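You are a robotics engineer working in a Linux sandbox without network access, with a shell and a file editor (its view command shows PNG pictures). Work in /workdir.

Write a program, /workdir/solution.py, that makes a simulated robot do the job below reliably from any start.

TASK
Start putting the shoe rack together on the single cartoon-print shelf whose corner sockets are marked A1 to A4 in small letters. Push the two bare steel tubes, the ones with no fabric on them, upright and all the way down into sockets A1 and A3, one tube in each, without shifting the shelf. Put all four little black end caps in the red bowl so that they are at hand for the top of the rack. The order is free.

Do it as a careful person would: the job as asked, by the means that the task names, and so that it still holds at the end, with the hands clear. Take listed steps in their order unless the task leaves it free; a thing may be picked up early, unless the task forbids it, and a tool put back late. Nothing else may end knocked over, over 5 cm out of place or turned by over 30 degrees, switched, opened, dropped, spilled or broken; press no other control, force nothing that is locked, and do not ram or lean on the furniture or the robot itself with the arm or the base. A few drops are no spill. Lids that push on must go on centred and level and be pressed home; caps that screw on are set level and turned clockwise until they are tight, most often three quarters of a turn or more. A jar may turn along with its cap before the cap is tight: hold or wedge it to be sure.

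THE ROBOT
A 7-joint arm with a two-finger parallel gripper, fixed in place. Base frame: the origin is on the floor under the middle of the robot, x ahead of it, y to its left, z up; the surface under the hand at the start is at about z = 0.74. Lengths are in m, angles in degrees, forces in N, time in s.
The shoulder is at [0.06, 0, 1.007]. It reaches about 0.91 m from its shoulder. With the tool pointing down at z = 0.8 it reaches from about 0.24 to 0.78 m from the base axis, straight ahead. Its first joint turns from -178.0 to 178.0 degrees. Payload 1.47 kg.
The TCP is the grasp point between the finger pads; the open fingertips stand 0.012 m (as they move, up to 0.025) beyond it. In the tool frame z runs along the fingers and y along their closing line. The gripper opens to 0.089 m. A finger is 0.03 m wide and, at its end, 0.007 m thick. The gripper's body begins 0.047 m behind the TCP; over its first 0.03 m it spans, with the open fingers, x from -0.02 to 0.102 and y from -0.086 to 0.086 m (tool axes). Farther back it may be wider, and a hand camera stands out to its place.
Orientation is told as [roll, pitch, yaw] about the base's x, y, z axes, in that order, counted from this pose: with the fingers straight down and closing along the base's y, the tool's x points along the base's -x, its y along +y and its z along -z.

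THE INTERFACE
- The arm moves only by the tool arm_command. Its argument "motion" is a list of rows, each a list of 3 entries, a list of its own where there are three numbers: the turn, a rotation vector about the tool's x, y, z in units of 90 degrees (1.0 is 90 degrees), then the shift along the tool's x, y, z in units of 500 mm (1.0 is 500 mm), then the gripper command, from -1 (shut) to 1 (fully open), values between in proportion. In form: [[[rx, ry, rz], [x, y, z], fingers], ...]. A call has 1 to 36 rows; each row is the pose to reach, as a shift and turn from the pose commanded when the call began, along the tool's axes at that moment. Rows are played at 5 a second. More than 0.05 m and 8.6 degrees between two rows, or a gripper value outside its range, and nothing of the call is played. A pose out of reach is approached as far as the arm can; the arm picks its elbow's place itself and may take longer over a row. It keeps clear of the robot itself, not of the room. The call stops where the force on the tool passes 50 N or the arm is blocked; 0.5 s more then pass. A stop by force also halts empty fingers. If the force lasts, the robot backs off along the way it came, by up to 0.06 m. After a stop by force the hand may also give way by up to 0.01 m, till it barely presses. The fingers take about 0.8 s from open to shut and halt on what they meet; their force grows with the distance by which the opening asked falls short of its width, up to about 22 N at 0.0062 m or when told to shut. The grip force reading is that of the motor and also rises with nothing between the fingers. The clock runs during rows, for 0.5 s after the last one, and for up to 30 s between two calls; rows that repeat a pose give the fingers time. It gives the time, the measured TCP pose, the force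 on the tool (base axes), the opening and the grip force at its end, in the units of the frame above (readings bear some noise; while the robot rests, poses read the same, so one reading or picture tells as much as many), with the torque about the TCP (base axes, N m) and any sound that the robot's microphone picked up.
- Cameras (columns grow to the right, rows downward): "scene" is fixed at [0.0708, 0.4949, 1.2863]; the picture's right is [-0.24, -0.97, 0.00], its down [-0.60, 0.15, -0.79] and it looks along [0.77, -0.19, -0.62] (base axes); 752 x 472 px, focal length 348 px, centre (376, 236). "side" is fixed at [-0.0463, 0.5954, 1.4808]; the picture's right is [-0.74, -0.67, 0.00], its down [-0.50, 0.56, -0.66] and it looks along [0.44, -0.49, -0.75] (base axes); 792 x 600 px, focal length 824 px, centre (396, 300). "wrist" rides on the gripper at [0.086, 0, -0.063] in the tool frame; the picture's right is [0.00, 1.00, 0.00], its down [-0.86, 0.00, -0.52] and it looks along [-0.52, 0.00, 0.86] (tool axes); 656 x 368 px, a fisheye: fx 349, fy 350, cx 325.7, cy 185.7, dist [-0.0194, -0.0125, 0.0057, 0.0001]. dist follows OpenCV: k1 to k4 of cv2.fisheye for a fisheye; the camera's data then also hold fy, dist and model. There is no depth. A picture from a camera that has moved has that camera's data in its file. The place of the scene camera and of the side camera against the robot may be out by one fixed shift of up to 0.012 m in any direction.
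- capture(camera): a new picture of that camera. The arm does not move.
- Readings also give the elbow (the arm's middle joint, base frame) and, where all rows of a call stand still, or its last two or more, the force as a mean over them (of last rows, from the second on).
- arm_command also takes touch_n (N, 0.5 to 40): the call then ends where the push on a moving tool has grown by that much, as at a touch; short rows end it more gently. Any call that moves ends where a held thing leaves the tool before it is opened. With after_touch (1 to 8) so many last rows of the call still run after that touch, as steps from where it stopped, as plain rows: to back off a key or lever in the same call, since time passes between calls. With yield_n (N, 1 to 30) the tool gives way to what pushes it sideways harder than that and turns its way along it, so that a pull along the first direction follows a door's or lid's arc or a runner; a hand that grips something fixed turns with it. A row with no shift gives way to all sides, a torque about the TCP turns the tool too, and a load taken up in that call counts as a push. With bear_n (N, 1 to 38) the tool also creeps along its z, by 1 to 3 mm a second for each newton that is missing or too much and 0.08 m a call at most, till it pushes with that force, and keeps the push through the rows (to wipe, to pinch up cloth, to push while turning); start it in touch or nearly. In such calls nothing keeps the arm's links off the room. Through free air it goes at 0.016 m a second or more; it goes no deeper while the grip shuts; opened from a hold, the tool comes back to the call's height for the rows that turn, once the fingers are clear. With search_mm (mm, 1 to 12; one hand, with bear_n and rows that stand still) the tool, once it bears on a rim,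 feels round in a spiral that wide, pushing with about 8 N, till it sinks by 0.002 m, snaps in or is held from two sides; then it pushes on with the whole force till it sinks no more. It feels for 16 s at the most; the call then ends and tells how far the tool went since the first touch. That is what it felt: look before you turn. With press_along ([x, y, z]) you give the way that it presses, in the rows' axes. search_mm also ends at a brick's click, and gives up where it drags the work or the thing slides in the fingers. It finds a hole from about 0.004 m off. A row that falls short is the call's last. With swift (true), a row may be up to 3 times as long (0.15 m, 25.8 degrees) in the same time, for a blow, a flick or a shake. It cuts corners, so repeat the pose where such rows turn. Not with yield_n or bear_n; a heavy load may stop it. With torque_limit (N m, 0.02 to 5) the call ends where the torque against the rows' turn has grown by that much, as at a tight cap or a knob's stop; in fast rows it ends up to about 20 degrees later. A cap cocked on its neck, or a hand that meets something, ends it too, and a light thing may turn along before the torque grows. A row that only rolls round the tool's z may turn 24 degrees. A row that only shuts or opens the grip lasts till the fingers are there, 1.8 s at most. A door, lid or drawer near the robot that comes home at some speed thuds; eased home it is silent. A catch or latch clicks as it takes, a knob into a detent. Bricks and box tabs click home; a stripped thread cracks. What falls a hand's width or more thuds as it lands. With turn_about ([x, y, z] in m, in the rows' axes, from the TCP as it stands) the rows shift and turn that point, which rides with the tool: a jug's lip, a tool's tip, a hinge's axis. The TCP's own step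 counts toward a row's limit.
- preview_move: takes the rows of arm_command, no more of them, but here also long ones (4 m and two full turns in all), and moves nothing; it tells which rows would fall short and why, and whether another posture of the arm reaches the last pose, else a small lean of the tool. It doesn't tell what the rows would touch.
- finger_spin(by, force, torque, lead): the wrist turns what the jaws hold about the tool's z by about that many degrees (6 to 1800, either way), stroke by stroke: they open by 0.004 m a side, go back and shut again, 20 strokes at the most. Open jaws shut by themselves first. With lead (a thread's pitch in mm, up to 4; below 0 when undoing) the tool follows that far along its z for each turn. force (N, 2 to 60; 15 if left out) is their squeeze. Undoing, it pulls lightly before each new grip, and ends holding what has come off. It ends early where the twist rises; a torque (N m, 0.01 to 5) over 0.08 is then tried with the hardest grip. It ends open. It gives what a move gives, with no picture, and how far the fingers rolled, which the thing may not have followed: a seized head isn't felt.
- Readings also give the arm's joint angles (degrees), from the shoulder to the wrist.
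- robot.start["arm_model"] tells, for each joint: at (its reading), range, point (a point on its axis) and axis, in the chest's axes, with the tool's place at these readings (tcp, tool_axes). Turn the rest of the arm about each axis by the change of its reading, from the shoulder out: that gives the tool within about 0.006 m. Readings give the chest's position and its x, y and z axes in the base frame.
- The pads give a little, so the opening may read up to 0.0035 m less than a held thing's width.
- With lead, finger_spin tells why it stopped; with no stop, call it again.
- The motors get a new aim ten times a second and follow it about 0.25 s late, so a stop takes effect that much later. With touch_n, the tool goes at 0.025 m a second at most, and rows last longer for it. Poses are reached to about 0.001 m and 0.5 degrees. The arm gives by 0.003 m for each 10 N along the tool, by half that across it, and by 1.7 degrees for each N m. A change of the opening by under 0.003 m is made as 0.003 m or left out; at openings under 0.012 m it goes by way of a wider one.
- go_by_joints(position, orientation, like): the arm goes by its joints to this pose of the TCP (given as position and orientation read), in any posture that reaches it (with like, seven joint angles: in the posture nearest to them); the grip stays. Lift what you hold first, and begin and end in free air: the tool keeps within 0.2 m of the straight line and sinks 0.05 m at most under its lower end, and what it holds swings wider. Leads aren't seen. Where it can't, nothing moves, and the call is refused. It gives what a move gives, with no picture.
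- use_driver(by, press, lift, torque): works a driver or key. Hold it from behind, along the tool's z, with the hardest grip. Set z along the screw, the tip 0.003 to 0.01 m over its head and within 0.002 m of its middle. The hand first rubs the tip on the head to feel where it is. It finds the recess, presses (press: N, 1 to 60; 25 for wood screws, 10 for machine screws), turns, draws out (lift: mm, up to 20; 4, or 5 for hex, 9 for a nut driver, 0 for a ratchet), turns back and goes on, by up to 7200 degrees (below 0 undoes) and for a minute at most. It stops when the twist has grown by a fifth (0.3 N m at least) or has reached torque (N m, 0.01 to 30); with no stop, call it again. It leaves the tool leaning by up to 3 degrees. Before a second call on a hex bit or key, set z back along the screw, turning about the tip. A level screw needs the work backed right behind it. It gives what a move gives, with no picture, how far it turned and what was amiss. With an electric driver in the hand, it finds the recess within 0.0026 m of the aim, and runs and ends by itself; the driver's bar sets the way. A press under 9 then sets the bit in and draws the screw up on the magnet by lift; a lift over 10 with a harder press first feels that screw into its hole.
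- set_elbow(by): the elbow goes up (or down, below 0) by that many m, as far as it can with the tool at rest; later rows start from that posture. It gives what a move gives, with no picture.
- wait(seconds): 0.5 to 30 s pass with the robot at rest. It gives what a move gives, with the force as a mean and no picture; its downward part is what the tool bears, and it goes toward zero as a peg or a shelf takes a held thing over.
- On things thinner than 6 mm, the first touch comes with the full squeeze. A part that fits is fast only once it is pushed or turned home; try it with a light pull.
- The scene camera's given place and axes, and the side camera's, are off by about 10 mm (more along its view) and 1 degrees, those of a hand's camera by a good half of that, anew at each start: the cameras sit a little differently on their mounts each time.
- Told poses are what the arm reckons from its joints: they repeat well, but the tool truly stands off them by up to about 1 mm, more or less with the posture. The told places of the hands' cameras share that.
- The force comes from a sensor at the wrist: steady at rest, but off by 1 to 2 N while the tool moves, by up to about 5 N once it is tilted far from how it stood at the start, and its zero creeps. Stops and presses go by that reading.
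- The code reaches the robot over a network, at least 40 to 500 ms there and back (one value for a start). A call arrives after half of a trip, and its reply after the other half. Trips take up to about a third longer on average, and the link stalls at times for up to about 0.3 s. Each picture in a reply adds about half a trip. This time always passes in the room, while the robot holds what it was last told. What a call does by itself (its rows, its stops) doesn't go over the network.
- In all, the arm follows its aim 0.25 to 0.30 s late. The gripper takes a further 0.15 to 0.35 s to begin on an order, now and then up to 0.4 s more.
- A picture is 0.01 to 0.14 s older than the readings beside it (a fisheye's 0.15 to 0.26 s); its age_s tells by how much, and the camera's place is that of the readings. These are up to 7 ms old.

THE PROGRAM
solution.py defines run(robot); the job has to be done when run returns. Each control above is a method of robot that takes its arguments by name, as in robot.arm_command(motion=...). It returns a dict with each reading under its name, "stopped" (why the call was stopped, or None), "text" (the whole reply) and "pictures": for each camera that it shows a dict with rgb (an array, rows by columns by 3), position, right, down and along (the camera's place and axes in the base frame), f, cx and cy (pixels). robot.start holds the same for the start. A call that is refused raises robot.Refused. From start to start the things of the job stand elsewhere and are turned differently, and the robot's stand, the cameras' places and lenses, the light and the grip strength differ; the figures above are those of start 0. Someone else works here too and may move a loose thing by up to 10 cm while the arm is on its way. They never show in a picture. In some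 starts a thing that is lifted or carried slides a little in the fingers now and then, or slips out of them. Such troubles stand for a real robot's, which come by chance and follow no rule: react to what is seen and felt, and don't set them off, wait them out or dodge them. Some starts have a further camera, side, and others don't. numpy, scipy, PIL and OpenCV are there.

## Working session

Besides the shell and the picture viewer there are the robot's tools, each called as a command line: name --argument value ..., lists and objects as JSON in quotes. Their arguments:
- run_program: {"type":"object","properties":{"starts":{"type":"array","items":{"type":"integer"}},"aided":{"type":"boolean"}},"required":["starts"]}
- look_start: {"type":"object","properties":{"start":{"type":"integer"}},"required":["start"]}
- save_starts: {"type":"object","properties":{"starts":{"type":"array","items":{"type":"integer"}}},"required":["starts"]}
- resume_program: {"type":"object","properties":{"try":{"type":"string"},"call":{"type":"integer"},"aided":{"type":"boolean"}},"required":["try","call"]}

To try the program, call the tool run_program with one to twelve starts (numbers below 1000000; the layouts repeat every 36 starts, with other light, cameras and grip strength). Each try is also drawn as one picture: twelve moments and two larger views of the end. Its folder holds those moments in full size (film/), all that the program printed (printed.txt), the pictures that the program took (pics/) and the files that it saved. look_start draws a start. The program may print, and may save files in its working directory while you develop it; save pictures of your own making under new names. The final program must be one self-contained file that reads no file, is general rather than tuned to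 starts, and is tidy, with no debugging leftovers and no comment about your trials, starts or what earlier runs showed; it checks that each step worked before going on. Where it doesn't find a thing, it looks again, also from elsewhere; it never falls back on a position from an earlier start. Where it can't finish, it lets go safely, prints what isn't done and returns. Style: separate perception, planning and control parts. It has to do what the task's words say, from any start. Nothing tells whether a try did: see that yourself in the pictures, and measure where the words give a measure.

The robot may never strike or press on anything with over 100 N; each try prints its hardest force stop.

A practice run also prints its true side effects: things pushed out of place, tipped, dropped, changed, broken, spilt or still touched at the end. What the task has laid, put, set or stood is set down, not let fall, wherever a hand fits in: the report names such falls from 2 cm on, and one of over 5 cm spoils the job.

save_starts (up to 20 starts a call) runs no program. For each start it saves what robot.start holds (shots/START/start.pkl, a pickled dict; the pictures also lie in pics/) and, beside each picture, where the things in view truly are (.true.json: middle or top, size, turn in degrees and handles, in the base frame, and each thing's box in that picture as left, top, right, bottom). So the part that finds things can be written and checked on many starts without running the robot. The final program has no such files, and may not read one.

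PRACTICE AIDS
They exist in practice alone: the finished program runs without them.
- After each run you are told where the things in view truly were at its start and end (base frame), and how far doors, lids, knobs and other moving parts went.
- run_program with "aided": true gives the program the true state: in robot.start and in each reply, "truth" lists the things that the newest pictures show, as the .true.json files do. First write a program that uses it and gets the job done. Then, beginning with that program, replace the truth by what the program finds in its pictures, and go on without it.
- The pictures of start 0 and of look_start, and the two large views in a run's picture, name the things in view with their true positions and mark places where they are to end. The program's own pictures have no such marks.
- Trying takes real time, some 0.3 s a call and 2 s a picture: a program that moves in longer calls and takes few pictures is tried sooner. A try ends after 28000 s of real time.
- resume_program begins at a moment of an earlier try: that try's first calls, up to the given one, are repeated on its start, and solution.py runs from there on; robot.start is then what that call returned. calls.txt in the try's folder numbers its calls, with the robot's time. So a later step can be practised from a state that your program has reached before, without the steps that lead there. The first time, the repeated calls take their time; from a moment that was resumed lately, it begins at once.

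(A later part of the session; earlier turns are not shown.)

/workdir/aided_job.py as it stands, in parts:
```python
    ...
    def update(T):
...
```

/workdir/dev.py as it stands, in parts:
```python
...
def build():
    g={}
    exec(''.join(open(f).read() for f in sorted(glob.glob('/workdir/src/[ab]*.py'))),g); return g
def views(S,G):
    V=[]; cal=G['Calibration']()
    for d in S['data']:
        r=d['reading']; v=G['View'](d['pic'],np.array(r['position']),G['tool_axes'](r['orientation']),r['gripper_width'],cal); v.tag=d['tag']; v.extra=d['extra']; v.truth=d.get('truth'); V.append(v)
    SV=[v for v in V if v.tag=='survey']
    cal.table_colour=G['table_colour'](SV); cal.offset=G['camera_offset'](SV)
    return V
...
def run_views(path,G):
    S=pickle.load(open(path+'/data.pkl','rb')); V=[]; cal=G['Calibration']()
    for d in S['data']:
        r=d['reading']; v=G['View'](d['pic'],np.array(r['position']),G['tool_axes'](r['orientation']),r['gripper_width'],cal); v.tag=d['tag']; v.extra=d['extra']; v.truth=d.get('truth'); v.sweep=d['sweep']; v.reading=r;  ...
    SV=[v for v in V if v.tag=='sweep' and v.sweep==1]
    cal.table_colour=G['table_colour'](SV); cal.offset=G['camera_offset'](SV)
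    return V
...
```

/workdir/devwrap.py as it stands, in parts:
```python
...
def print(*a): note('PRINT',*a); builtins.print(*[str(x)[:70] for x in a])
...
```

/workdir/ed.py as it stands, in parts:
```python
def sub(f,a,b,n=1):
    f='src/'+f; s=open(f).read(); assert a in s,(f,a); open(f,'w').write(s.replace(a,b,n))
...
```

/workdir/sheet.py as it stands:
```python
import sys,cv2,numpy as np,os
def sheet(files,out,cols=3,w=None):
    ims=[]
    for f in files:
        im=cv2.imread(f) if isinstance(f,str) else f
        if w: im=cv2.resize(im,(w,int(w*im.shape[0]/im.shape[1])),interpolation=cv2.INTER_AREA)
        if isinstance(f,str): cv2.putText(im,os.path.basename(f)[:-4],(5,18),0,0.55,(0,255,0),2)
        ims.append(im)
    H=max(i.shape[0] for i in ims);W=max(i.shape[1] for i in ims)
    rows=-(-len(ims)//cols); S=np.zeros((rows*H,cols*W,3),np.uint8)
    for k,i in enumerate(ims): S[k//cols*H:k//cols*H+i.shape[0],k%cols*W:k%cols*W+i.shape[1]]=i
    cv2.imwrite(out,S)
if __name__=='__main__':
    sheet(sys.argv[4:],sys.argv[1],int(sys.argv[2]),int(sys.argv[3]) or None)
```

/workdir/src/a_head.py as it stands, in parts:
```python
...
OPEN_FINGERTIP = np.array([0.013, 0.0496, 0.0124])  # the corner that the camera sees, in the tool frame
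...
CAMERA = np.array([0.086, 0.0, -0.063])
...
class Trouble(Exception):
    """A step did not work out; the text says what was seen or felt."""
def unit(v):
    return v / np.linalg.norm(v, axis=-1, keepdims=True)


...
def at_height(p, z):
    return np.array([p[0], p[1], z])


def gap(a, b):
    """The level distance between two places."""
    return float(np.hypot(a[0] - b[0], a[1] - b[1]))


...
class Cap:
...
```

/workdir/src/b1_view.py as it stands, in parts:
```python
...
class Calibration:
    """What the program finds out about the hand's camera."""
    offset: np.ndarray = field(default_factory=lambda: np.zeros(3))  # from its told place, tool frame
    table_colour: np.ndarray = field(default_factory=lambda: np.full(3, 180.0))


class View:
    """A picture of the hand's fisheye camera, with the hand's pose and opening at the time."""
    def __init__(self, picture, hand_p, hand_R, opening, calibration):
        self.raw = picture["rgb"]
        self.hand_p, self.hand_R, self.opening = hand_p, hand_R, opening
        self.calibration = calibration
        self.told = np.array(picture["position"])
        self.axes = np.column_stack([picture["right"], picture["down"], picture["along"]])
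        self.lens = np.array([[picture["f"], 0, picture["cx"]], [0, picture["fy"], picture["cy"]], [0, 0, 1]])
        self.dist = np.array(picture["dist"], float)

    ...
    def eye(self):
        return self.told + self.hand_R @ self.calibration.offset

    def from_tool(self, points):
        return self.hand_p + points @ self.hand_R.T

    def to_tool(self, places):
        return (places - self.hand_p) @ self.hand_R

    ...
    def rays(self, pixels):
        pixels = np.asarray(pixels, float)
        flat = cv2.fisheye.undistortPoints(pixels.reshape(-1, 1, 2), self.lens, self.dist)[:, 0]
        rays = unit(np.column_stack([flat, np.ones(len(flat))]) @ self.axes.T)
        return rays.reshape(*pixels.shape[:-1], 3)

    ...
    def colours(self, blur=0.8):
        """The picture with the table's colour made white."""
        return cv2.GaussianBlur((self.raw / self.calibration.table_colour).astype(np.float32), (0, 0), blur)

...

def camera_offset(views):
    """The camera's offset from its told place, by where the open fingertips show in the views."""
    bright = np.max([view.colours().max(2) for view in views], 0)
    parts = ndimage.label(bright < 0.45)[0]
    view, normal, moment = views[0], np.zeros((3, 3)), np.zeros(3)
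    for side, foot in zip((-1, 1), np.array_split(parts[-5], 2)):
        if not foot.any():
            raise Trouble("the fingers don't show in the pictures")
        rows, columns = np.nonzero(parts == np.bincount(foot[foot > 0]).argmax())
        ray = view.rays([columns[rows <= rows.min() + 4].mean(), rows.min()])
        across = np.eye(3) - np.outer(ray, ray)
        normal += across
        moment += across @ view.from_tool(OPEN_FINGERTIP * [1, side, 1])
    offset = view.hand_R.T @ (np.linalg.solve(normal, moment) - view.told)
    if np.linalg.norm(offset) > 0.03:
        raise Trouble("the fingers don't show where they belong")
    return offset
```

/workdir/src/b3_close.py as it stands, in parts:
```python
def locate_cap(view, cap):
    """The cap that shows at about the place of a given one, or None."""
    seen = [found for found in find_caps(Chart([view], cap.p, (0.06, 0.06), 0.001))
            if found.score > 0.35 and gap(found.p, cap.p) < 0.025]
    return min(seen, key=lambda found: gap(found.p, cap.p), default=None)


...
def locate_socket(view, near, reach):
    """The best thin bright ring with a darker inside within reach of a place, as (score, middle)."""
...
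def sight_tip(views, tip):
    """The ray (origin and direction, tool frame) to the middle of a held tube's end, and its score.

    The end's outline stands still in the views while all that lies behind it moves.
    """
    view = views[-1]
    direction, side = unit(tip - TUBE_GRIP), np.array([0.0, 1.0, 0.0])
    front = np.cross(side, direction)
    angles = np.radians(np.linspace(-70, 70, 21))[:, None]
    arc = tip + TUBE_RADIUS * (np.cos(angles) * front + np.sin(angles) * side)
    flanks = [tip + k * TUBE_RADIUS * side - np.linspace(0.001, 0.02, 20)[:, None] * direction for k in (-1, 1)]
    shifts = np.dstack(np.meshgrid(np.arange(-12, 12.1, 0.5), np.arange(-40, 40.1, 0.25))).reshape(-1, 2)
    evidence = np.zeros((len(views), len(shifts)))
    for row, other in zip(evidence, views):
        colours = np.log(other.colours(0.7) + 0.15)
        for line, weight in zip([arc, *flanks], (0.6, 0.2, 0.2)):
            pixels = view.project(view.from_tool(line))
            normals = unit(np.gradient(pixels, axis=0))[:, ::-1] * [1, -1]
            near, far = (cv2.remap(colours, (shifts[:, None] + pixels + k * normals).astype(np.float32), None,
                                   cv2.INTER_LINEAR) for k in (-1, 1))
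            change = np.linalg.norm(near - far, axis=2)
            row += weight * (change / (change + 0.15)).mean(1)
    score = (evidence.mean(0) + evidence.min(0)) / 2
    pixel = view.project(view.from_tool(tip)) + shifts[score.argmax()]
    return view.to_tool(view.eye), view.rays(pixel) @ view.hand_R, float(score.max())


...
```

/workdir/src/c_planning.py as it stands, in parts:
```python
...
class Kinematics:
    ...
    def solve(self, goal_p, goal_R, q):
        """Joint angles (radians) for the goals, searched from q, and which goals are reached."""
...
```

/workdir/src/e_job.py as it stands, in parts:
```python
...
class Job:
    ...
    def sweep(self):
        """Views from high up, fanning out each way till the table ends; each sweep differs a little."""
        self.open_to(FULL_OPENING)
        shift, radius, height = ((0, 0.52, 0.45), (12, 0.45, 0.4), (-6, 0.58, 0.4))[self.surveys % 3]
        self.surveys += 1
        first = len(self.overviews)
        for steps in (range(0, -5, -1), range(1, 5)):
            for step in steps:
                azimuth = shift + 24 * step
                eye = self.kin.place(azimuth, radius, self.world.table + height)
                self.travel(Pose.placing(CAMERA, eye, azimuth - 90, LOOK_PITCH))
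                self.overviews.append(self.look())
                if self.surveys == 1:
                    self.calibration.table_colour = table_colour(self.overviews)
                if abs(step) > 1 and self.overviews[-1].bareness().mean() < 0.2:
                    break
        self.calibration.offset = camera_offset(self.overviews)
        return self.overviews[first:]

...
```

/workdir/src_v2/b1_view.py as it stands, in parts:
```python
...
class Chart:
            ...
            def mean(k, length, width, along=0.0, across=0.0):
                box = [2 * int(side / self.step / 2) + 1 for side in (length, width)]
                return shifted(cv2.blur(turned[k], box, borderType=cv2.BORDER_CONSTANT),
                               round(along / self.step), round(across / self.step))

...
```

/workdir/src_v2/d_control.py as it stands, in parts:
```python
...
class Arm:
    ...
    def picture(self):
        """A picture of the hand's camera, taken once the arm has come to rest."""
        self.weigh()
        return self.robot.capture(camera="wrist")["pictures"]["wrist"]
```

```bash
cd /workdir; cat devwrap.py summ.sh t_cal.py dev.py ed.py; ls runs | tail -20
```

```text
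# ---- development wrapper ----
import pickle,builtins,traceback,time as _time
np.set_printoptions(precision=1,suppress=True,linewidth=220)
LOG=open('log.txt','w'); DATA=[]; JOB=None
def _f(a):
    if isinstance(a,np.ndarray): return str(a*1e3 if np.abs(a).max()<1.5 else a)
    if isinstance(a,(float,np.floating)): return f'{a:.4f}'
    if isinstance(a,dict): return ' '.join(f'{k}:{v:.2f}' for k,v in a.items())
    return str(a)
def note(*a): builtins.print(f"[{JOB.arm.reading['time_s']:.0f} v{len(DATA)-1}]",*map(_f,a),file=LOG,flush=True)
def print(*a): note('PRINT',*a); builtins.print(*[str(x)[:70] for x in a])
def _picture(self):
    self.weigh(); r=self.robot.capture(camera='wrist')
    import inspect; tag=inspect.stack()[2].function
    if tag=='look_down_at': tag=inspect.stack()[3].function
    DATA.append(dict(tag=tag,pic=r['pictures']['wrist'],truth=r.get('truth'),reading={k:v for k,v in self.reading.items() if k not in('pictures','truth','text','arm_model')},extra={},sweep=JOB.surveys))
    return r['pictures']['wrist']
Arm.picture=_picture
def _spy(name,show):
    f=globals()[name]
    def g(*a,**k):
        r=f(*a,**k)
        if DATA: DATA[-1]['extra'].setdefault(name,[]).append([[x for x in a if isinstance(x,(np.ndarray,float,int))],r if isinstance(r,(np.ndarray,tuple,str)) else None])
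        note(name,*show(r,*a)); return r
    globals()[name]=g
def _tt(name,p):
    T=[t for t in DATA[-1]['truth'] or [] if name in t['name']]
    if not T or p is None: return ''
    t=min(T,key=lambda t:gap(t.get('centre',t.get('top')),p)); return np.array(p)[:2]-t.get('centre',t.get('top'))[:2]
_spy('locate_cap',lambda r,v,c:(None,) if r is None else (r.p-c.p,'err',_tt('end cap',r.p)))
_spy('locate_tube',lambda r,v,t,y:(None,) if r is None else (r.score,r.p-t.p,wrap(r.yaw-y),'err',_tt('short steel',r.p)))
_spy('locate_bowl',lambda r,v,n:(None,) if r is None else (r-n,'err',_tt('bowl',r)))
_spy('caps_in_bowl',lambda r,v,b:(len(r),np.array([(p-b)[:2] for p in r]).ravel() if r else ''))
_spy('locate_socket',lambda r,v,n,*a:(r[0],r[1]-n,'err',_tt('socket',r[1])))
_spy('read_mark',lambda r,*a:(r,))
_spy('camera_offset',lambda r,*a:(r,))
_spy('sight_tip',lambda r,V,t,*a:(r[2],V[-1].project(V[-1].from_tool(r[0]+.15*r[1])),V[-1].project(V[-1].from_tool(t))))
def _truetip(v):
    T=[t for t in DATA[-1]['truth'] or [] if 'short' in t['name']]
    if not T: return ''
    t=min(T,key=lambda t:gap(t['centre'],v.hand_p)); c=v.to_tool(np.array(t['centre'])); return f"true c {c*1e3} tilt {t['tilt']} foot {t['foot_top_z'][0]}"
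_spy('point_at_level',lambda r,o,d,v,z:(r,upright_pitch(r),'c',r-.0825*unit(r-TUBE_GRIP),_truetip(v)))
_touch=Arm.touch
def _t(self,by,force,step=.002):
    z=self.p[2]; r=_touch(self,by,force,step); note('touch',round(force,1),r,'from',z,'to',self.p[2],'F',self.force.tolist(),'w',self.width); return r
Arm.touch=_t
_lk=Job.likeliest
def _l(self,found):
    r=_lk(self,found)
    note('likeliest',[(round(float(t.score),2),(t.p[:2]*1e3).round().astype(int).tolist()) for t in r[:6]]); return r
Job.likeliest=_l
class _Robot:
    def __init__(s,r): s._r=r; s.start=r.start; s.Refused=r.Refused; s.last={}; s.n=0; s.see(r.start,'start')
    def see(s,reply,call):
        T=reply.get('truth') or []
        if 'position' in reply: s.rd=reply
        reply=s.rd
        for t in T:
            if not any(k in t['name'] for k in ('end cap','short','bowl','-marked')): continue
            k=t.get('id',t['name']); p=np.array(t.get('centre',t.get('top'))); key=t['name']
            old=s.last.setdefault(key,[]); d=[np.linalg.norm(p-o) for o in old]
            held=np.linalg.norm(p-np.array(reply['position']))<.06 and reply['gripper_width']<.022
            if (not d or min(d)>.002) and not held:
                if JOB and not (len(old)<{'end':4,'sho':2}.get(key[:3],1)): note('MOVED',key[:9],p,f'call {s.n}',call,np.array(reply['position']))
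                old.append(p)
    def __getattr__(s,name):
        f=getattr(s._r,name)
        def g(**k):
            r=f(**k); s.n+=1; s.see(r,name)
            if r.get('stopped') and 'touch_n' not in k: note('STOP',f'call {s.n}',name,r['stopped'][:60],np.array(r['position']),r['contact_force'],r['gripper_width'],r.get('sound',r.get('sounds','')))
            return r
        return g
def run(robot):
    global JOB
    robot=_Robot(robot)
    JOB=Job(robot); t0=_time.process_time()
    try: JOB.work()
    except Exception: note(traceback.format_exc()); builtins.print('CRASH')
    note('cpu',_time.process_time()-t0)
    pickle.dump(dict(data=DATA,start={k:v for k,v in robot.start.items() if k!='pictures'}),open('data.pkl','wb'))
#!/bin/bash
# short digest of a batch: troubles, unplanned moves, depths
for r in /workdir/runs/$1_start*; do echo "== $(basename $r) $(grep -h cpu $r/log.txt | tail -1)"; grep -E "STOP|PRINT (L|N|S)|Error|Traceback|probe True|MOVED (plastic|[B-D]-m)" $r/log.txt | cut -c1-${2:-150} | head -${3:-12}; grep -E "top (before|after)" $r/log.txt | awk '{printf "%s ",$5}'; echo; done
from dev import *
G=build(); globals().update(G)
for path in sorted(glob.glob('runs/02[3-8]_start*')):
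    V=[v for v in run_views(path,G) if v.tag=='sweep' and v.sweep==1]
    plain=np.vstack([v.raw[v.roughness()<.1] for v in V]).astype(float)
    old=np.median(plain[plain.sum(1) >= np.percentile(plain.sum(1), 70)], 0)
    print(path[9:],table_colour(V),table_colour(V)-old,camera_offset(V)*1e3-camera_offset(V[::-1])*1e3, ' '.join(f"{bearing(v.eye-[.06,0,0]):.0f}:{v.bareness().mean():.2f}" for v in sorted(V,key=lambda v:bearing(v.eye-[.06,0,0]))))
import pickle,glob,numpy as np,cv2,os
from sheet import sheet
np.set_printoptions(precision=1,suppress=True,linewidth=200)
def load(pat='runs/01[1-9]_start*/data.pkl'):
    return {int(f.split('start')[1].split('/')[0]):pickle.load(open(f,'rb')) for f in sorted(glob.glob(pat))}
def bgr(d): return np.ascontiguousarray(d['pic']['rgb'][...,::-1])
def build():
    g={}
    exec(''.join(open(f).read() for f in sorted(glob.glob('/workdir/src/[ab]*.py'))),g); return g
def views(S,G):
    V=[]; cal=G['Calibration']()
    for d in S['data']:
        r=d['reading']; v=G['View'](d['pic'],np.array(r['position']),G['tool_axes'](r['orientation']),r['gripper_width'],cal); v.tag=d['tag']; v.extra=d['extra']; v.truth=d.get('truth'); V.append(v)
    SV=[v for v in V if v.tag=='survey']
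    cal.table_colour=G['table_colour'](SV); cal.offset=G['camera_offset'](SV)
    return V
def truth(S,name): return [t for t in S['things'] if name in t['name']]
def u8(a): return np.ascontiguousarray(np.clip(a,0,255).astype(np.uint8)[...,::-1]) if a.ndim==3 else cv2.cvtColor(np.clip(a,0,255).astype(np.uint8),cv2.COLOR_GRAY2BGR)
def run_views(path,G):
    S=pickle.load(open(path+'/data.pkl','rb')); V=[]; cal=G['Calibration']()
    for d in S['data']:
        r=d['reading']; v=G['View'](d['pic'],np.array(r['position']),G['tool_axes'](r['orientation']),r['gripper_width'],cal); v.tag=d['tag']; v.extra=d['extra']; v.truth=d.get('truth'); v.sweep=d['sweep']; v.reading=r; V.append(v)
    SV=[v for v in V if v.tag=='sweep' and v.sweep==1]
    cal.table_colour=G['table_colour'](SV); cal.offset=G['camera_offset'](SV)
    return V
def show(V,idx,out='view/a.png',cols=2,crop=None,scale=1):
    ims=[]
    for i in idx:
        im=np.ascontiguousarray(V[i].raw[...,::-1])
        if crop: im=im[crop[1]:crop[3],crop[0]:crop[2]]
        im=cv2.resize(im,None,fx=scale,fy=scale,interpolation=cv2.INTER_CUBIC); cv2.putText(im,str(i),(5,18),0,.55,(0,255,0),2); ims.append(im)
    sheet(ims,out,cols)
def sub(f,a,b,n=1):
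    f='src/'+f; s=open(f).read(); assert a in s,(f,a); open(f,'w').write(s.replace(a,b,n))
def between(f,a,b,new):
    f='src/'+f; s=open(f).read(); i=s.index(a); j=s.index(b,i); open(f,'w').write(s[:i]+new+s[j:])
025_start52
025_start53
026_start36
026_start44
026_start45
026_start49
026_start73
026_start89
027_start36
027_start39
027_start40
027_start42
027_start43
027_start45
027_start47
027_start49
028_start44
028_start46
028_start48
028_start77
```

```bash
cd /workdir; cat > t_cam2.py <<'E'
from dev import *
np.set_printoptions(precision=2,suppress=True,linewidth=200)
G=build(); globals().update(G)
for path in ['runs/027_start36','runs/027_start45','runs/028_start44']:
    V=run_views(path,G)
    print(path)
    for v in V[:22]:
        A=v.hand_R.T@v.axes
        print(v.tag[:12].ljust(12), v.to_tool(v.told)*1e3, Rotation.from_matrix(A).as_rotvec(degrees=True), np.linalg.norm(v.axes,axis=0), v.reading['orientation'], v.reading['position'])
    print(V[0].told, V[0].axes)
E
python3 t_cam2.py
```

```text
runs/027_start36
sweep        [ 84.49   0.91 -62.05] [-24.4  -24.49  87.72] [1. 1. 1.] [0.1, 19.8, -22.8] [0.3161, 0.4564, 1.1016]
sweep        [ 84.94   1.36 -62.31] [-24.4  -24.4   87.72] [1. 1. 1.] [0.1, 19.7, -46.6] [0.4796, 0.3122, 1.1015]
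sweep        [ 85.41   1.43 -61.71] [-24.48 -24.44  87.7 ] [1. 1. 1.] [0.0, 20.0, -70.7] [0.5704, 0.1148, 1.1015]
sweep        [ 85.98   1.27 -61.62] [-24.53 -24.44  87.73] [1. 1. 1.] [-0.1, 19.8, -94.8] [0.5735, -0.102, 1.1014]
sweep        [ 86.57   1.22 -61.5 ] [-24.4  -24.45  87.65] [1. 1. 1.] [0.1, 19.9, -118.9] [0.4873, -0.302, 1.101]
sweep        [ 84.52   0.11 -62.03] [-24.37 -24.4   87.67] [1. 1. 1.] [-0.1, 20.0, 1.0] [0.1107, 0.5201, 1.1019]
sweep        [ 84.48  -0.34 -62.15] [-24.42 -24.43  87.7 ] [1. 1. 1.] [-0.1, 20.1, 25.1] [-0.1061, 0.4949, 1.1014]
read_corner  [ 85.29   1.38 -61.97] [-24.45 -24.45  87.71] [1. 1. 1.] [-0.2, 20.0, -60.1] [0.6003, -0.0618, 0.9141]
read_corner  [ 85.07   1.32 -62.04] [-24.38 -24.46  87.66] [1. 1. 1.] [0.2, 20.0, -60.0] [0.556, 0.3568, 0.9145]
inspect_bowl [ 86.48   0.94 -61.54] [-24.45 -24.4   87.65] [1. 1. 1.] [0.1, 19.8, -119.8] [0.3355, -0.1303, 0.8987]
choose_tubes [ 85.08   1.4  -62.04] [-24.51 -24.48  87.71] [1. 1. 1.] [0.0, 20.2, -60.0] [0.3686, 0.0925, 0.8566]
choose_tubes [ 85.75   1.73 -61.47] [-24.42 -24.49  87.68] [1. 1. 1.] [0.1, 20.2, -79.8] [0.3856, -0.0033, 0.8561]
pick_cap     [ 84.89   0.5  -61.8 ] [-24.34 -24.44  87.68] [1. 1. 1.] [0.0, 0.0, -20.0] [0.4213, 0.2613, 0.8299]
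pick_cap     [ 85.     0.5  -61.65] [-24.41 -24.51  87.66] [1. 1. 1.] [0.0, 0.1, -20.0] [0.42, 0.2629, 0.7945]
centre_over_ [ 86.49   1.46 -61.75] [-24.44 -24.52  87.67] [1. 1. 1.] [0.1, -0.1, -89.9] [0.3615, -0.0764, 0.8228]
place_cap    [ 86.49   1.56 -61.65] [-24.45 -24.53  87.65] [1. 1. 1.] [0.1, -0.1, -89.9] [0.3772, -0.0875, 0.7733]
pick_cap     [ 84.8    0.87 -62.15] [-24.39 -24.44  87.69] [1. 1. 1.] [-0.1, -0.1, -20.1] [0.28, 0.2932, 0.8297]
pick_cap     [ 84.73   0.79 -61.55] [-24.3  -24.49  87.68] [1. 1. 1.] [0.0, -0.1, -20.1] [0.2767, 0.2956, 0.7948]
centre_over_ [ 86.3    1.29 -61.95] [-24.46 -24.48  87.71] [1. 1. 1.] [-0.1, 0.1, -89.8] [0.3638, -0.0732, 0.8227]
place_cap    [ 86.4    1.59 -61.45] [-24.47 -24.49  87.71] [1. 1. 1.] [-0.1, 0.1, -89.8] [0.3499, -0.0597, 0.7734]
pick_cap     [ 85.48   1.24 -61.55] [-24.42 -24.5   87.64] [1. 1. 1.] [0.0, 0.1, -39.8] [0.4297, 0.3749, 0.8302]
pick_cap     [ 85.14   1.13 -61.35] [-24.42 -24.51  87.67] [1. 1. 1.] [0.0, 0.1, -39.8] [0.4276, 0.3783, 0.7949]
[0.26 0.48 1.19] [[ 0.39  0.9   0.18]
 [ 0.92 -0.38 -0.08]
 [ 0.    0.2  -0.98]]
runs/027_start45
sweep        [ 85.87  -1.83 -61.65] [-24.36 -24.45  87.51] [1. 1. 1.] [-0.2, 19.9, -62.2] [0.5479, 0.1897, 1.1015]
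sweep        [ 85.33  -1.56 -62.07] [-24.41 -24.4   87.62] [1. 1. 1.] [0.2, 19.8, -86.1] [0.5825, -0.0239, 1.1012]
sweep        [ 84.78  -1.1  -62.05] [-24.48 -24.4   87.54] [1. 1. 1.] [-0.1, 19.9, -110.3] [0.5274, -0.2355, 1.101]
sweep        [ 84.32  -0.96 -62.32] [-24.44 -24.41  87.51] [1. 1. 1.] [0.0, 19.9, -134.2] [0.3913, -0.4054, 1.1015]
sweep        [ 83.98  -0.11 -62.02] [-24.48 -24.39  87.59] [1. 1. 1.] [0.1, 20.2, -157.9] [0.1986, -0.5045, 1.1017]
sweep        [ 86.42  -1.4  -61.33] [-24.42 -24.38  87.62] [1. 1. 1.] [-0.3, 20.0, -38.2] [0.4281, 0.3711, 1.102]
sweep        [ 86.67  -1.07 -61.36] [-24.36 -24.41  87.62] [1. 1. 1.] [-0.1, 20.0, -14.4] [0.2452, 0.4892, 1.1015]
sweep        [ 87.09  -0.28 -61.31] [-24.42 -24.43  87.56] [1. 1. 1.] [-0.1, 20.1, 9.8] [0.03, 0.5223, 1.1011]
read_corner  [ 85.86  -1.48 -61.64] [-24.44 -24.42  87.61] [1. 1. 1.] [-0.1, 20.2, -59.7] [0.6498, -0.0031, 0.9142]
read_corner  [ 86.1   -1.59 -61.46] [-24.46 -24.44  87.56] [1. 1. 1.] [0.0, 19.9, -60.0] [0.6072, 0.416, 0.9138]
inspect_bowl [ 84.42  -0.57 -62.5 ] [-24.49 -24.4   87.58] [1. 1. 1.] [-0.1, 20.0, -140.0] [0.47, -0.1312, 0.899]
choose_tubes [ 84.59   1.04 -62.01] [-24.46 -24.38  87.56] [1. 1. 1.] [-0.1, 20.0, 159.8] [0.4387, 0.3162, 0.857]
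choose_tubes [ 86.24   1.46 -61.82] [-24.33 -24.36  87.6 ] [1. 1. 1.] [0.2, 20.1, 79.9] [0.3589, 0.2107, 0.8561]
pick_cap     [ 87.05   1.02 -61.45] [-24.44 -24.37  87.57] [1. 1. 1.] [0.0, 0.1, 80.2] [0.4125, 0.3402, 0.8301]
pick_cap     [ 87.08   1.21 -61.65] [-24.43 -24.36  87.56] [1. 1. 1.] [0.0, 0.1, 80.2] [0.4085, 0.3353, 0.7944]
centre_over_ [ 86.8   1.6 -61.8] [-24.36 -24.42  87.62] [1. 1. 1.] [0.0, 0.0, 90.0] [0.5128, -0.0958, 0.8225]
place_cap    [ 86.8    1.35 -61.8 ] [-24.37 -24.38  87.51] [1. 1. 1.] [0.0, 0.0, 89.9] [0.4955, -0.0827, 0.773]
pick_cap     [ 84.84   0.96 -61.65] [-24.47 -24.36  87.53] [1. 1. 1.] [0.0, 0.1, 150.0] [0.3073, 0.3204, 0.8295]
pick_cap     [ 85.34   1.02 -61.35] [-24.49 -24.35  87.54] [1. 1. 1.] [0.0, 0.1, 150.0] [0.304, 0.313, 0.795]
sweep        [ 86.27  -1.64 -61.61] [-24.4  -24.49  87.5 ] [1. 1. 1.] [0.0, 19.9, -50.4] [0.4445, 0.2421, 1.0512]
sweep        [ 85.6   -1.34 -61.74] [-24.42 -24.47  87.51] [1. 1. 1.] [0.0, 20.1, -74.3] [0.5092, 0.0665, 1.0513]
sweep        [ 84.77  -1.42 -62.26] [-24.5  -24.43  87.56] [1. 1. 1.] [-0.1, 20.1, -98.2] [0.4967, -0.1218, 1.0513]
[0.52 0.24 1.19] [[ 0.88  0.46  0.09]
 [ 0.47 -0.87 -0.17]
 [-0.    0.2  -0.98]]
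runs/028_start44
sweep        [ 86.67   0.94 -61.47] [-24.49 -24.26  87.7 ] [1. 1. 1.] [-0.1, 19.9, -8.8] [0.1975, 0.5045, 1.1012]
sweep        [ 86.89   0.28 -61.16] [-24.42 -24.29  87.74] [1. 1. 1.] [0.2, 20.1, -32.6] [0.3902, 0.4059, 1.1019]
sweep        [ 87.26   0.11 -61.79] [-24.29 -24.29  87.67] [1. 1. 1.] [0.1, 19.9, -56.7] [0.5265, 0.2362, 1.1012]
sweep        [ 86.96  -0.72 -61.24] [-24.3  -24.36  87.69] [1. 1. 1.] [0.1, 20.2, -80.5] [0.5831, 0.0262, 1.1014]
sweep        [ 86.56  -0.88 -61.28] [-24.3  -24.44  87.75] [1. 1. 1.] [-0.1, 20.2, -104.7] [0.5476, -0.1882, 1.1013]
sweep        [ 86.24   1.4  -61.83] [-24.45 -24.3   87.67] [1. 1. 1.] [0.2, 19.9, 15.4] [-0.0195, 0.5167, 1.1012]
read_corner  [ 87.22  -0.31 -61.48] [-24.36 -24.28  87.69] [1. 1. 1.] [0.1, 20.0, -59.7] [0.6465, 0.0448, 0.9147]
read_corner  [ 87.     0.01 -61.03] [-24.35 -24.3   87.67] [1. 1. 1.] [0.0, 19.9, -59.9] [0.6025, 0.4641, 0.9151]
inspect_bowl [ 85.88  -1.54 -61.86] [-24.28 -24.52  87.64] [1. 1. 1.] [0.1, 20.1, -139.8] [0.4047, -0.0854, 0.8991]
choose_tubes [ 86.63  -0.54 -61.37] [-24.31 -24.34  87.71] [1. 1. 1.] [-0.2, 20.0, -80.3] [0.4873, 0.2536, 0.8563]
choose_tubes [ 87.13  -0.4  -61.63] [-24.3  -24.32  87.73] [1. 1. 1.] [-0.1, 19.8, -79.9] [0.3392, 0.1584, 0.8567]
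pick_cap     [ 87.38   1.05 -61.9 ] [-24.37 -24.35  87.7 ] [1. 1. 1.] [0.1, 0.0, -30.0] [0.3214, 0.2788, 0.8293]
pick_cap     [ 87.21   0.56 -61.6 ] [-24.36 -24.34  87.71] [1. 1. 1.] [0.1, 0.0, -30.0] [0.3211, 0.2789, 0.795]
centre_over_ [ 87.39  -0.91 -62.15] [-24.26 -24.45  87.68] [1. 1. 1.] [-0.1, -0.1, -90.0] [0.4516, -0.0459, 0.8222]
place_cap    [ 87.19  -0.82 -61.85] [-24.34 -24.36  87.72] [1. 1. 1.] [-0.2, -0.1, -90.0] [0.4659, -0.0598, 0.7732]
pick_cap     [ 87.38   0.71 -61.71] [-24.33 -24.28  87.74] [1. 1. 1.] [-0.2, -0.2, -30.0] [0.4028, 0.3903, 0.8299]
pick_cap     [ 87.74   0.73 -61.61] [-24.33 -24.28  87.76] [1. 1. 1.] [-0.2, -0.2, -30.0] [0.4044, 0.3899, 0.795]
centre_over_ [ 87.29  -0.75 -61.75] [-24.24 -24.38  87.73] [1. 1. 1.] [0.0, -0.1, -89.9] [0.4511, -0.0456, 0.8227]
place_cap    [ 87.39  -0.85 -61.95] [-24.24 -24.35  87.74] [1. 1. 1.] [0.0, -0.1, -89.9] [0.4379, -0.0603, 0.775]
pick_cap     [ 87.27   0.79 -61.76] [-24.32 -24.29  87.75] [1. 1. 1.] [-0.1, -0.3, -20.0] [0.3535, 0.4621, 0.8295]
pick_cap     [ 87.36   0.76 -61.66] [-24.33 -24.3   87.73] [1. 1. 1.] [-0.1, -0.3, -20.0] [0.3538, 0.4621, 0.7949]
sweep        [ 86.6    1.36 -61.7 ] [-24.46 -24.32  87.66] [1. 1. 1.] [0.0, 20.1, 3.2] [0.0944, 0.4526, 1.0516]
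[0.14 0.51 1.19] [[ 0.15  0.97  0.19]
 [ 0.99 -0.15 -0.03]
 [ 0.    0.19 -0.98]]
```

```bash
cd /workdir; cp -r src src_v3; cat > t_cam3.py <<'E'
from dev import *
np.set_printoptions(precision=1,suppress=True,linewidth=220)
G=build(); globals().update(G)
old_eye=View.eye
tot={0:[],1:[]}
for path in sorted(glob.glob('runs/02[578]_start*')):
    V=run_views(path,G)
    SV=[v for v in V if v.tag=='sweep' and v.sweep==1]
    place=SV[0].to_tool(SV[0].eye)
    b=np.mean([v.told-v.from_tool(np.array([.086,0,-.0618])) for v in V],0)
    out=[]
    for mode in (0,1):
        View.eye=old_eye if mode==0 else property(lambda s:s.from_tool(place))
        E=[]
        for v in V:
            if v.tag=='pick_cap':
                T=[t for t in v.truth or [] if 'end cap' in t['name']]
                if not T: continue
                t=min(T,key=lambda t:gap(t['centre'],v.hand_p))
                if gap(t['centre'],v.hand_p)>.02 or v.hand_p[2]>.81: continue
                r=locate_cap(v,Cap(at_height(t['centre'],.745),1))
                if r: E.append((r.p-t['centre'])[:2])
        E=np.array(E)*1e3
        out.append((E.mean(0),E.std(0))); tot[mode].append(np.r_[E.mean(0),E.std(0),b[:2]*1e3])
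    View.eye=old_eye
    print(path[9:],'b',b*1e3,'old',*out[0],'new',*out[1])
for m in (0,1):
    A=np.array(tot[m]); print(m,np.sqrt((A**2).mean(0)), np.sqrt(((A[:,:2]+A[:,4:])**2).mean(0)))
E
python3 t_cam3.py
```

```text
start37 b [ 1.1  0.5 -0. ] old [-1.5  0.3] [0.5 0.8] new [-1.8  0.8] [0.8 0.4]
start41 b [-0.1 -1.3  0.2] old [-2.3  0.3] [0.4 0.4] new [-1.3  0.3] [0.4 0.4]
start52 b [ 1.1  0.7 -0.2] old [-1.8  0.8] [0.4 1.1] new [-1.8  1. ] [0.4 0.7]
start53 b [1.  0.6 0.1] old [0.4 0.1] [0.7 0.8] new [ 0.3 -0.1] [1.2 0.3]
start36 b [ 1.3  0.3 -0.3] old [-1.3  0.8] [0.4 0.8] new [-0.8  0.3] [0.4 0.4]
start39 b [-1.   0.9  0.1] old [0.2 2. ] [0.4 0.6] new [1.4 0. ] [0.5 0.6]
start40 b [ 1.2 -0.2 -0.1] old [ 4.3 -1.8] [1.1 1.1] new [ 0.8 -1. ] [0.8 0. ]
start42 b [-1.6 -0.1 -0. ] old [-2.3 -2.3] [0.4 0.4] new [ 0.3 -1. ] [0.4 0. ]
start43 b [-0.5 -1.3  0.1] old [ 0.3 -3. ] [0.4 0. ] new [ 0.8 -0.8] [0.4 0.4]
start45 b [-1.6 -0.5 -0.3] old [-3.   0.8] [0.7 1.6] new [-1.5 -0.5] [0.5 0.9]
start47 b [-1.4  0.1  0. ] old [-2.5 -0.8] [0.5 0.4] new [-0.8  0. ] [0.4 0. ]
start49 b [-1.4  0.8 -0.1] old [-1.  1.] [0. 0.] new [-1.   0.8] [0.  0.4]
start44 b [-0.9  1.2 -0.1] old [-2.4  0.6] [0.5 1.2] new [-1.8  0.4] [0.4 0.8]
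start46 b [-1.5  0.5 -0.1] old [-1.5 -1. ] [1.1 0. ] new [ 0.5 -0.8] [0.5 0.4]
start48 b [-1.  -0.9  0.1] old [-1.3 -1.8] [0.4 0.4] new [ 0.  -0.3] [0.  0.4]
start77 b [1.1 0.2 0. ] old [2.5 1.3] [0.5 0.4] new [ 0.5 -0.5] [0.5 0.5]
0 [2.1 1.4 0.6 0.8 1.2 0.7] [2.9 1.9]
1 [1.1 0.6 0.6 0.5 1.2 0.7] [1.6 1.1]
```

```bash
cd /workdir; python3 - <<'E'
from ed import *
sub('b1_view.py','''    offset: np.ndarray = field(default_factory=lambda: np.zeros(3))  # from its told place, tool frame
''','''    place: np.ndarray = field(default_factory=CAMERA.copy)  # in the tool frame
''')
sub('b1_view.py','''        self.told = np.array(picture["position"])
''','')
sub('b1_view.py','''        return self.told + self.hand_R @ self.calibration.offset
''','''        return self.from_tool(self.calibration.place)
''')
s=open('src/b1_view.py').read()
i=s.index('def camera_offset')
s=s[:i]+'''def camera_place(views):
    """The camera's true place in the tool frame, by where the open fingertips show in the views."""
    bright = np.max([view.colours().max(2) for view in views], 0)
    parts = ndimage.label(bright < 0.45)[0]
    normal, moment = np.zeros((3, 3)), np.zeros(3)
    for side, foot in zip((-1, 1), np.array_split(parts[-5], 2)):
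        if not foot.any():
            raise Trouble("the fingers don't show in the pictures")
        rows, columns = np.nonzero(parts == np.bincount(foot[foot > 0]).argmax())
        pixel = [columns[rows <= rows.min() + 4].mean(), rows.min()]
        ray = unit(sum(view.rays(pixel) @ view.hand_R for view in views))
        across = np.eye(3) - np.outer(ray, ray)
        normal += across
        moment += across @ (OPEN_FINGERTIP * [1, side, 1])
    place = np.linalg.solve(normal, moment)
    if np.linalg.norm(place - CAMERA) > 0.03:
        raise Trouble("the fingers don't show where they belong")
    return place
'''
open('src/b1_view.py','w').write(s)
sub('b3_close.py','return view.to_tool(view.eye), view.rays','return view.calibration.place, view.rays')
sub('e_job.py','self.calibration.offset = camera_offset(self.overviews)','self.calibration.place = camera_place(self.overviews)')
E
sed -i "s/cal.offset=G\['camera_offset'\]/cal.place=G['camera_place']/" dev.py; sed -i "s/camera_offset/camera_place/" devwrap.py; grep -n "to_tool\|least_squares" src/*.py
cat > t_cam4.py <<'E'
from dev import *
np.set_printoptions(precision=1,suppress=True,linewidth=220)
G=build(); globals().update(G)
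for path in sorted(glob.glob('runs/02[578]_start*')):
    V=run_views(path,G); v=V[0]
    S=[]
    for v in V:
        if v.tag in('read_corner','sight_socket'):
            T=[t for t in v.truth or [] if 'socket' in t['name']]
            if not T or 'locate_socket' not in v.extra: continue
            near=v.extra['locate_socket'][0][1][1]
            sc,p=locate_socket(v,near,.008)
            t=min(T,key=lambda t:gap(t.get('centre',t.get('top')),p))
            S.append((p-t.get('centre',t.get('top')))[:2]*1e3)
    print(path[9:],v.calibration.place*1e3,*S)
E
python3 t_cam4.py
```

```text
src/a_head.py:11:from scipy.optimize import least_squares
src/b1_view.py:31:    def to_tool(self, places):
start37 [ 83.3   4.8 -65. ] [0.5 2. ] [-0.   1.4] [-1.8  0.8] [-2.1  0.8] [-1.4  0.4] [-2.   0.4]
start41 [ 85.5   1.4 -74.5] [-0.2  1.8] [-0.7  0.7] [-0.7  1.3] [-0.7  1.6] [-0.   0.8] [0.3 1.4]
start52 [ 91.7   2.4 -69. ] [0.3 1.7] [0.2 0.5] [-0.7  0.5] [-1.3  0.2] [-0.6  1.4] [-0.6  1.4]
start53 [ 84.    2.2 -62. ] [-1.2 -0.2] [ 0.2 -1.2] [-1.2 -1.7] [-1.5 -1.1] [ 0.5 -1.9] [ 0.2 -1.9]
start36 [ 84.6   5.2 -60. ] [ 0.4 -0.8] [ 0.  -1.1] [ 2.1 -1.1] [ 1.2 -0.8] [ 0.7 -1.7] [ 0.7 -1.7]
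start39 [ 93.9   1.6 -64.7] [-0.5 -1.7] [ 0.  -2.1] [ 0.7 -1.1] [ 0.7 -1.1] [ 2.1 -0.5] [ 1.5 -0.2]
start40 [ 75.1   1.2 -56.8] [-0.6  0.5] [-0.4  0.2] [-0.  -0.1] [0.3 0.2] [ 1.1 -0.4] [-0.1 -0.4]
start42 [ 82.3  -2.7 -59.2] [1.3 1. ] [0.9 0.4] [1.  1.3] [0.4 1. ] [0.5 1.1] [0.5 1.1]
start43 [ 79.   -1.6 -57.6] [ 0.3 -0.4] [-0.1 -1.3] [ 0.9 -0.7] [ 0.9 -0.4] [ 1.7 -0.4] [ 1.1 -0.4]
start45 [ 89.1  -3.1 -68.9] [0.6 0.8] [ 0.8 -0.1] [ 0.2 -0.4] [-0.1 -0.1] [0.4 0.4] [0.1 0.7]
start47 [ 82.6   4.5 -61.2] [ 1.1 -1.1] [ 0.9 -2. ] [ 2.4 -0.5] [ 2.7 -0.2] [ 3.2 -2. ] [ 3.2 -1.4]
start49 [ 82.3  -0.3 -58.6] [0.7 0.2] [ 0.3 -0.6] [ 2.5 -0.7] [ 2.2 -0.7] [2.7 0.3] [2.4 0.6]
start44 [ 91.   -4.6 -61.4] [-0.4  0.4] [-0.5 -0.2] [-0.4 -1.4] [-0.1 -1.1] [ 1.3 -1.4] [ 1.3 -1.1]
start46 [ 93.6   1.4 -70.1] [-0.2  0.9] [-0.4  0. ] [0.5 0. ] [ 0.8 -0.3] [0.8 0.5] [ 0.8 -0.1]
start48 [ 88.7   1.7 -69.3] [ 1.1 -0.8] [ 1.3 -1.1] [2.2 0.4] [1.6 0.4] [1.1 1.2] [1.1 0.9]
start77 [ 79.3   0.2 -56.8] [-1.7  1.2] [-0.7 -0.8] [0.8 1.9] [0.8 1.9] [2.2 1.5] [1.9 1.5]
```

```bash
cd /workdir; python3 - <<'E'
from ed import *
sub('b1_view.py','''    def to_tool(self, places):
        return (places - self.hand_p) @ self.hand_R

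''','')
sub('a_head.py','from scipy.optimize import least_squares\n','')
s=open('devwrap.py').read().replace("v.to_tool(np.array(t['centre']))","(np.array(t['centre'])-v.hand_p)@v.hand_R"); open('devwrap.py','w').write(s)
E
./mk.sh; python3 -m pyflakes solution.py 2>&1 | head
```

```text
python3.13: No module named pyflakes
```

run_program --starts '[50,51,72,80,109,113]' --aided true

```text
start 50: the program ran to its end; ended at 527 s after 308 calls; force stops 0; side effects: none; picture: runs/029_start50/film.png
truly, at the start (base frame, m): short steel tube middle [0.504, 0.179, 0.745], turned 174.0 degrees; socket marked A1 top [0.67, 0.034, 0.76], turned 5.0 degrees; short steel tube middle [0.328, 0.328, 0.745], turned -83.0 degrees; socket marked A3 top [0.633, 0.456, 0.76], turned 5.0 degrees; end cap middle [0.442, 0.304, 0.748], turned -60.0 degrees; plastic bowl middle [0.506, -0.029, 0.764], turned 171.0 degrees; end cap middle [0.375, 0.364, 0.748], turned 23.0 degrees; end cap middle [0.454, 0.406, 0.748], turned 120.0 degrees; end cap middle [0.333, 0.474, 0.748], turned -143.0 degrees
truly, at the end (base frame, m): short steel tube middle [0.671, 0.035, 0.842], turned 177.0 degrees; socket marked A1 top [0.67, 0.036, 0.76], turned 5.0 degrees; short steel tube middle [0.634, 0.457, 0.842], turned -137.0 degrees; socket marked A3 top [0.633, 0.457, 0.76], turned 5.0 degrees; end cap middle [0.491, -0.016, 0.752], turned -101.0 degrees; plastic bowl middle [0.506, -0.029, 0.764], turned 171.0 degrees; end cap middle [0.521, -0.045, 0.752], turned -28.0 degrees; end cap middle [0.492, -0.044, 0.752], turned 70.0 degrees; end cap middle [0.52, -0.016, 0.752], turned 146.0 degrees; A-marked shoe rack shelf middle [0.765, 0.256, 0.759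], turned 5.0 degrees; B-marked shoe rack shelf middle [0.936, -0.115, 0.835], turned -82.0 degrees; C-marked shoe rack shelf middle [0.934, -0.1, 0.797], turned -82.0 degrees; D-marked shoe rack shelf middle [0.936, -0.115, 0.759], turned -82.0 degrees
Done: the tubes stand in A1 and A3 and the caps are in the bowl.

start 51: the program ran to its end; ended at 887 s after 465 calls; force stops 0; side effects: none; picture: runs/029_start51/film.png
truly, at the start (base frame, m): short steel tube middle [0.436, 0.145, 0.745], turned 5.0 degrees; socket marked A1 top [0.62, 0.034, 0.76], turned 5.0 degrees; short steel tube middle [0.366, 0.206, 0.745], turned -170.0 degrees; socket marked A3 top [0.583, 0.456, 0.76], turned 5.0 degrees; end cap middle [0.419, 0.374, 0.748], turned 108.0 degrees; plastic bowl middle [0.379, 0.025, 0.764], turned 81.0 degrees; end cap middle [0.271, 0.328, 0.748], turned -157.0 degrees; end cap middle [0.388, 0.508, 0.748], turned -85.0 degrees; end cap middle [0.311, 0.451, 0.748], turned 127.0 degrees
truly, at the end (base frame, m): short steel tube middle [0.621, 0.035, 0.842], turned 1.0 degrees; socket marked A1 top [0.62, 0.035, 0.76], turned 5.0 degrees; short steel tube middle [0.583, 0.456, 0.842], turned -153.0 degrees; socket marked A3 top [0.583, 0.456, 0.76], turned 5.0 degrees; end cap middle [0.395, 0.039, 0.752], turned 39.0 degrees; plastic bowl middle [0.379, 0.025, 0.764], turned 81.0 degrees; end cap middle [0.394, 0.011, 0.752], turned 124.0 degrees; end cap middle [0.366, 0.037, 0.752], turned -135.0 degrees; end cap middle [0.366, 0.011, 0.752], turned 77.0 degrees; A-marked shoe rack shelf middle [0.715, 0.256, 0.759], turned 5.0 degrees
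Looking again, as the fingers shut to 0.0000 m.
Looking again, as the tube did not meet the side bar.
Done: the tubes stand in A1 and A3 and the caps are in the bowl.

start 72: the program ran to its end; ended at 445 s after 289 calls; force stops 0; side effects: none; picture: runs/029_start72/film.png
truly, at the start (base frame, m): short steel tube middle [0.336, 0.148, 0.745], turned -157.0 degrees; socket marked A1 top [0.57, -0.016, 0.76], turned 5.0 degrees; short steel tube middle [0.373, 0.059, 0.745], turned -5.0 degrees; socket marked A3 top [0.533, 0.406, 0.76], turned 5.0 degrees; end cap middle [0.421, 0.264, 0.748], turned 146.0 degrees; plastic bowl middle [0.362, -0.077, 0.764], turned 125.0 degrees; end cap middle [0.277, 0.295, 0.748], turned 1.0 degrees; end cap middle [0.429, 0.378, 0.748], turned -48.0 degrees; end cap middle [0.333, 0.447, 0.748], turned -48.0 degrees; B-marked shoe rack shelf middle [0.836, -0.165, 0.835], turned -82.0 degrees; C-marked shoe rack shelf middle [0.834, -0.15, 0.797], turned -82.0 degrees; A-marked shoe rack shelf middle [0.665, 0.205, 0.759], turned 5.0 degrees; D-marked shoe rack shelf middle [0.836, -0.165, 0.759], turned -82.0 degrees
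truly, at the end (base frame, m): short steel tube middle [0.572, -0.015, 0.843], turned -10.0 degrees; socket marked A1 top [0.571, -0.015, 0.76], turned 5.0 degrees; short steel tube middle [0.534, 0.407, 0.842], turned -143.0 degrees; socket marked A3 top [0.534, 0.406, 0.76], turned 5.0 degrees; end cap middle [0.377, -0.089, 0.752], turned 67.0 degrees; plastic bowl middle [0.362, -0.077, 0.764], turned 125.0 degrees; end cap middle [0.347, -0.065, 0.752], turned -69.0 degrees; end cap middle [0.376, -0.062, 0.752], turned -98.0 degrees; end cap middle [0.348, -0.09, 0.752], turned -117.0 degrees
Done: the tubes stand in A1 and A3 and the caps are in the bowl.

start 80: the program ran to its end; ended at 721 s after 394 calls; force stops 0; side effects: none; picture: runs/029_start80/film.png
truly, at the start (base frame, m): short steel tube middle [0.482, 0.312, 0.745], turned -160.0 degrees; socket marked A1 top [0.62, 0.084, 0.76], turned 5.0 degrees; short steel tube middle [0.327, 0.217, 0.745], turned 8.0 degrees; socket marked A3 top [0.583, 0.506, 0.76], turned 5.0 degrees; end cap middle [0.407, 0.391, 0.748], turned 147.0 degrees; plastic bowl middle [0.454, -0.048, 0.764], turned 168.0 degrees; end cap middle [0.323, 0.279, 0.748], turned -66.0 degrees; end cap middle [0.415, 0.485, 0.748], turned 176.0 degrees; end cap middle [0.356, 0.462, 0.748], turned -102.0 degrees
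truly, at the end (base frame, m): short steel tube middle [0.62, 0.085, 0.842], turned 12.0 degrees; socket marked A1 top [0.619, 0.085, 0.76], turned 5.0 degrees; short steel tube middle [0.585, 0.507, 0.842], turned -131.0 degrees; socket marked A3 top [0.584, 0.506, 0.76], turned 5.0 degrees; end cap middle [0.439, -0.033, 0.752], turned 87.0 degrees; plastic bowl middle [0.454, -0.048, 0.764], turned 168.0 degrees; end cap middle [0.469, -0.061, 0.752], turned -126.0 degrees; end cap middle [0.44, -0.062, 0.752], turned 116.0 degrees; end cap middle [0.468, -0.034, 0.752], turned -162.0 degrees; B-marked shoe rack shelf middle [0.886, -0.065, 0.835], turned -82.0 degrees; C-marked shoe rack shelf middle [0.884, -0.05, 0.797], turned -82.0 degrees; A-marked shoe rack shelf middle [0.715, 0.305, 0.759], turned 5.0 degrees; D-marked shoe rack shelf middle [0.886, -0.065, 0.759], turned -82.0 degrees; empty fabric panel middle [0.7, -0.358, 0.744], its own corners [[0.595, -0.27, 0.74], [0.566, -0.38, 0.741], [0.805, -0.44, 0.74], [0.834, -0.331, 0.74]], 100% lying open
Looking again, as the tube did not meet the side bar.
Done: the tubes stand in A1 and A3 and the caps are in the bowl.

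start 109: the program ran to its end; ended at 422 s after 286 calls; force stops 0; side effects: none; picture: runs/029_start109/film.png
truly, at the start (base frame, m): short steel tube middle [0.375, 0.34, 0.745], turned 55.0 degrees; socket marked A1 top [0.626, 0.392, 0.76], turned 50.0 degrees; short steel tube middle [0.346, 0.174, 0.745], turned 133.0 degrees; socket marked A3 top [0.302, 0.664, 0.76], turned 50.0 degrees; end cap middle [0.261, 0.471, 0.748], turned 133.0 degrees; plastic bowl middle [0.63, 0.195, 0.764], turned -180.0 degrees; end cap middle [0.234, 0.36, 0.748], turned -106.0 degrees; end cap middle [0.315, 0.569, 0.748], turned 113.0 degrees; end cap middle [0.216, 0.488, 0.748], turned -48.0 degrees
truly, at the end (base frame, m): short steel tube middle [0.626, 0.393, 0.842], turned 33.0 degrees; socket marked A1 top [0.625, 0.393, 0.76], turned 50.0 degrees; short steel tube middle [0.302, 0.666, 0.842], turned 71.0 degrees; socket marked A3 top [0.302, 0.665, 0.76], turned 50.0 degrees; end cap middle [0.617, 0.181, 0.752], turned 83.0 degrees; plastic bowl middle [0.63, 0.195, 0.764], turned -180.0 degrees; end cap middle [0.646, 0.18, 0.752], turned 134.0 degrees; end cap middle [0.616, 0.209, 0.752], turned 63.0 degrees; end cap middle [0.645, 0.209, 0.752], turned -98.0 degrees; empty fabric panel middle [0.996, 0.136, 0.744], its own corners [[0.859, 0.124, 0.74], [0.917, 0.026, 0.741], [1.128, 0.153, 0.74], [1.07, 0.25, 0.74]], 100% lying open; B-marked shoe rack shelf middle [0.92, 0.475, 0.835], turned -37.0 degrees; C-marked shoe rack shelf middle [0.908, 0.484, 0.797], turned -37.0 degrees; D-marked shoe rack shelf middle [0.92, 0.475, 0.759], turned -37.0 degrees
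Done: the tubes stand in A1 and A3 and the caps are in the bowl.

start 113: the program ran to its end; ended at 504 s after 286 calls; force stops 0; side effects: none; picture: runs/029_start113/film.png
truly, at the start (base frame, m): short steel tube middle [0.49, 0.371, 0.745], turned 135.0 degrees; socket marked A1 top [0.697, 0.321, 0.76], turned 50.0 degrees; short steel tube middle [0.436, 0.214, 0.745], turned 72.0 degrees; socket marked A3 top [0.373, 0.593, 0.76], turned 50.0 degrees; end cap middle [0.356, 0.384, 0.748], turned -95.0 degrees; plastic bowl middle [0.594, 0.161, 0.764], turned 101.0 degrees; end cap middle [0.172, 0.349, 0.748], turned -125.0 degrees; end cap middle [0.254, 0.528, 0.748], turned 40.0 degrees; end cap middle [0.163, 0.492, 0.748], turned -19.0 degrees
truly, at the end (base frame, m): short steel tube middle [0.698, 0.322, 0.842], turned 26.0 degrees; socket marked A1 top [0.698, 0.321, 0.76], turned 50.0 degrees; short steel tube middle [0.373, 0.593, 0.842], turned 73.0 degrees; socket marked A3 top [0.373, 0.593, 0.76], turned 50.0 degrees; end cap middle [0.578, 0.174, 0.752], turned -145.0 degrees; plastic bowl middle [0.594, 0.161, 0.764], turned 101.0 degrees; end cap middle [0.61, 0.147, 0.752], turned -176.0 degrees; end cap middle [0.58, 0.146, 0.752], turned -20.0 degrees; end cap middle [0.607, 0.178, 0.752], turned -79.0 degrees; A-marked shoe rack shelf middle [0.608, 0.545, 0.759], turned 50.0 degrees; B-marked shoe rack shelf middle [0.991, 0.404, 0.835], turned -37.0 degrees; C-marked shoe rack shelf middle [0.979, 0.413, 0.797], turned -37.0 degrees; D-marked shoe rack shelf middle [0.991, 0.404, 0.759], turned -37.0 degrees
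Done: the tubes stand in A1 and A3 and the caps are in the bowl.
```

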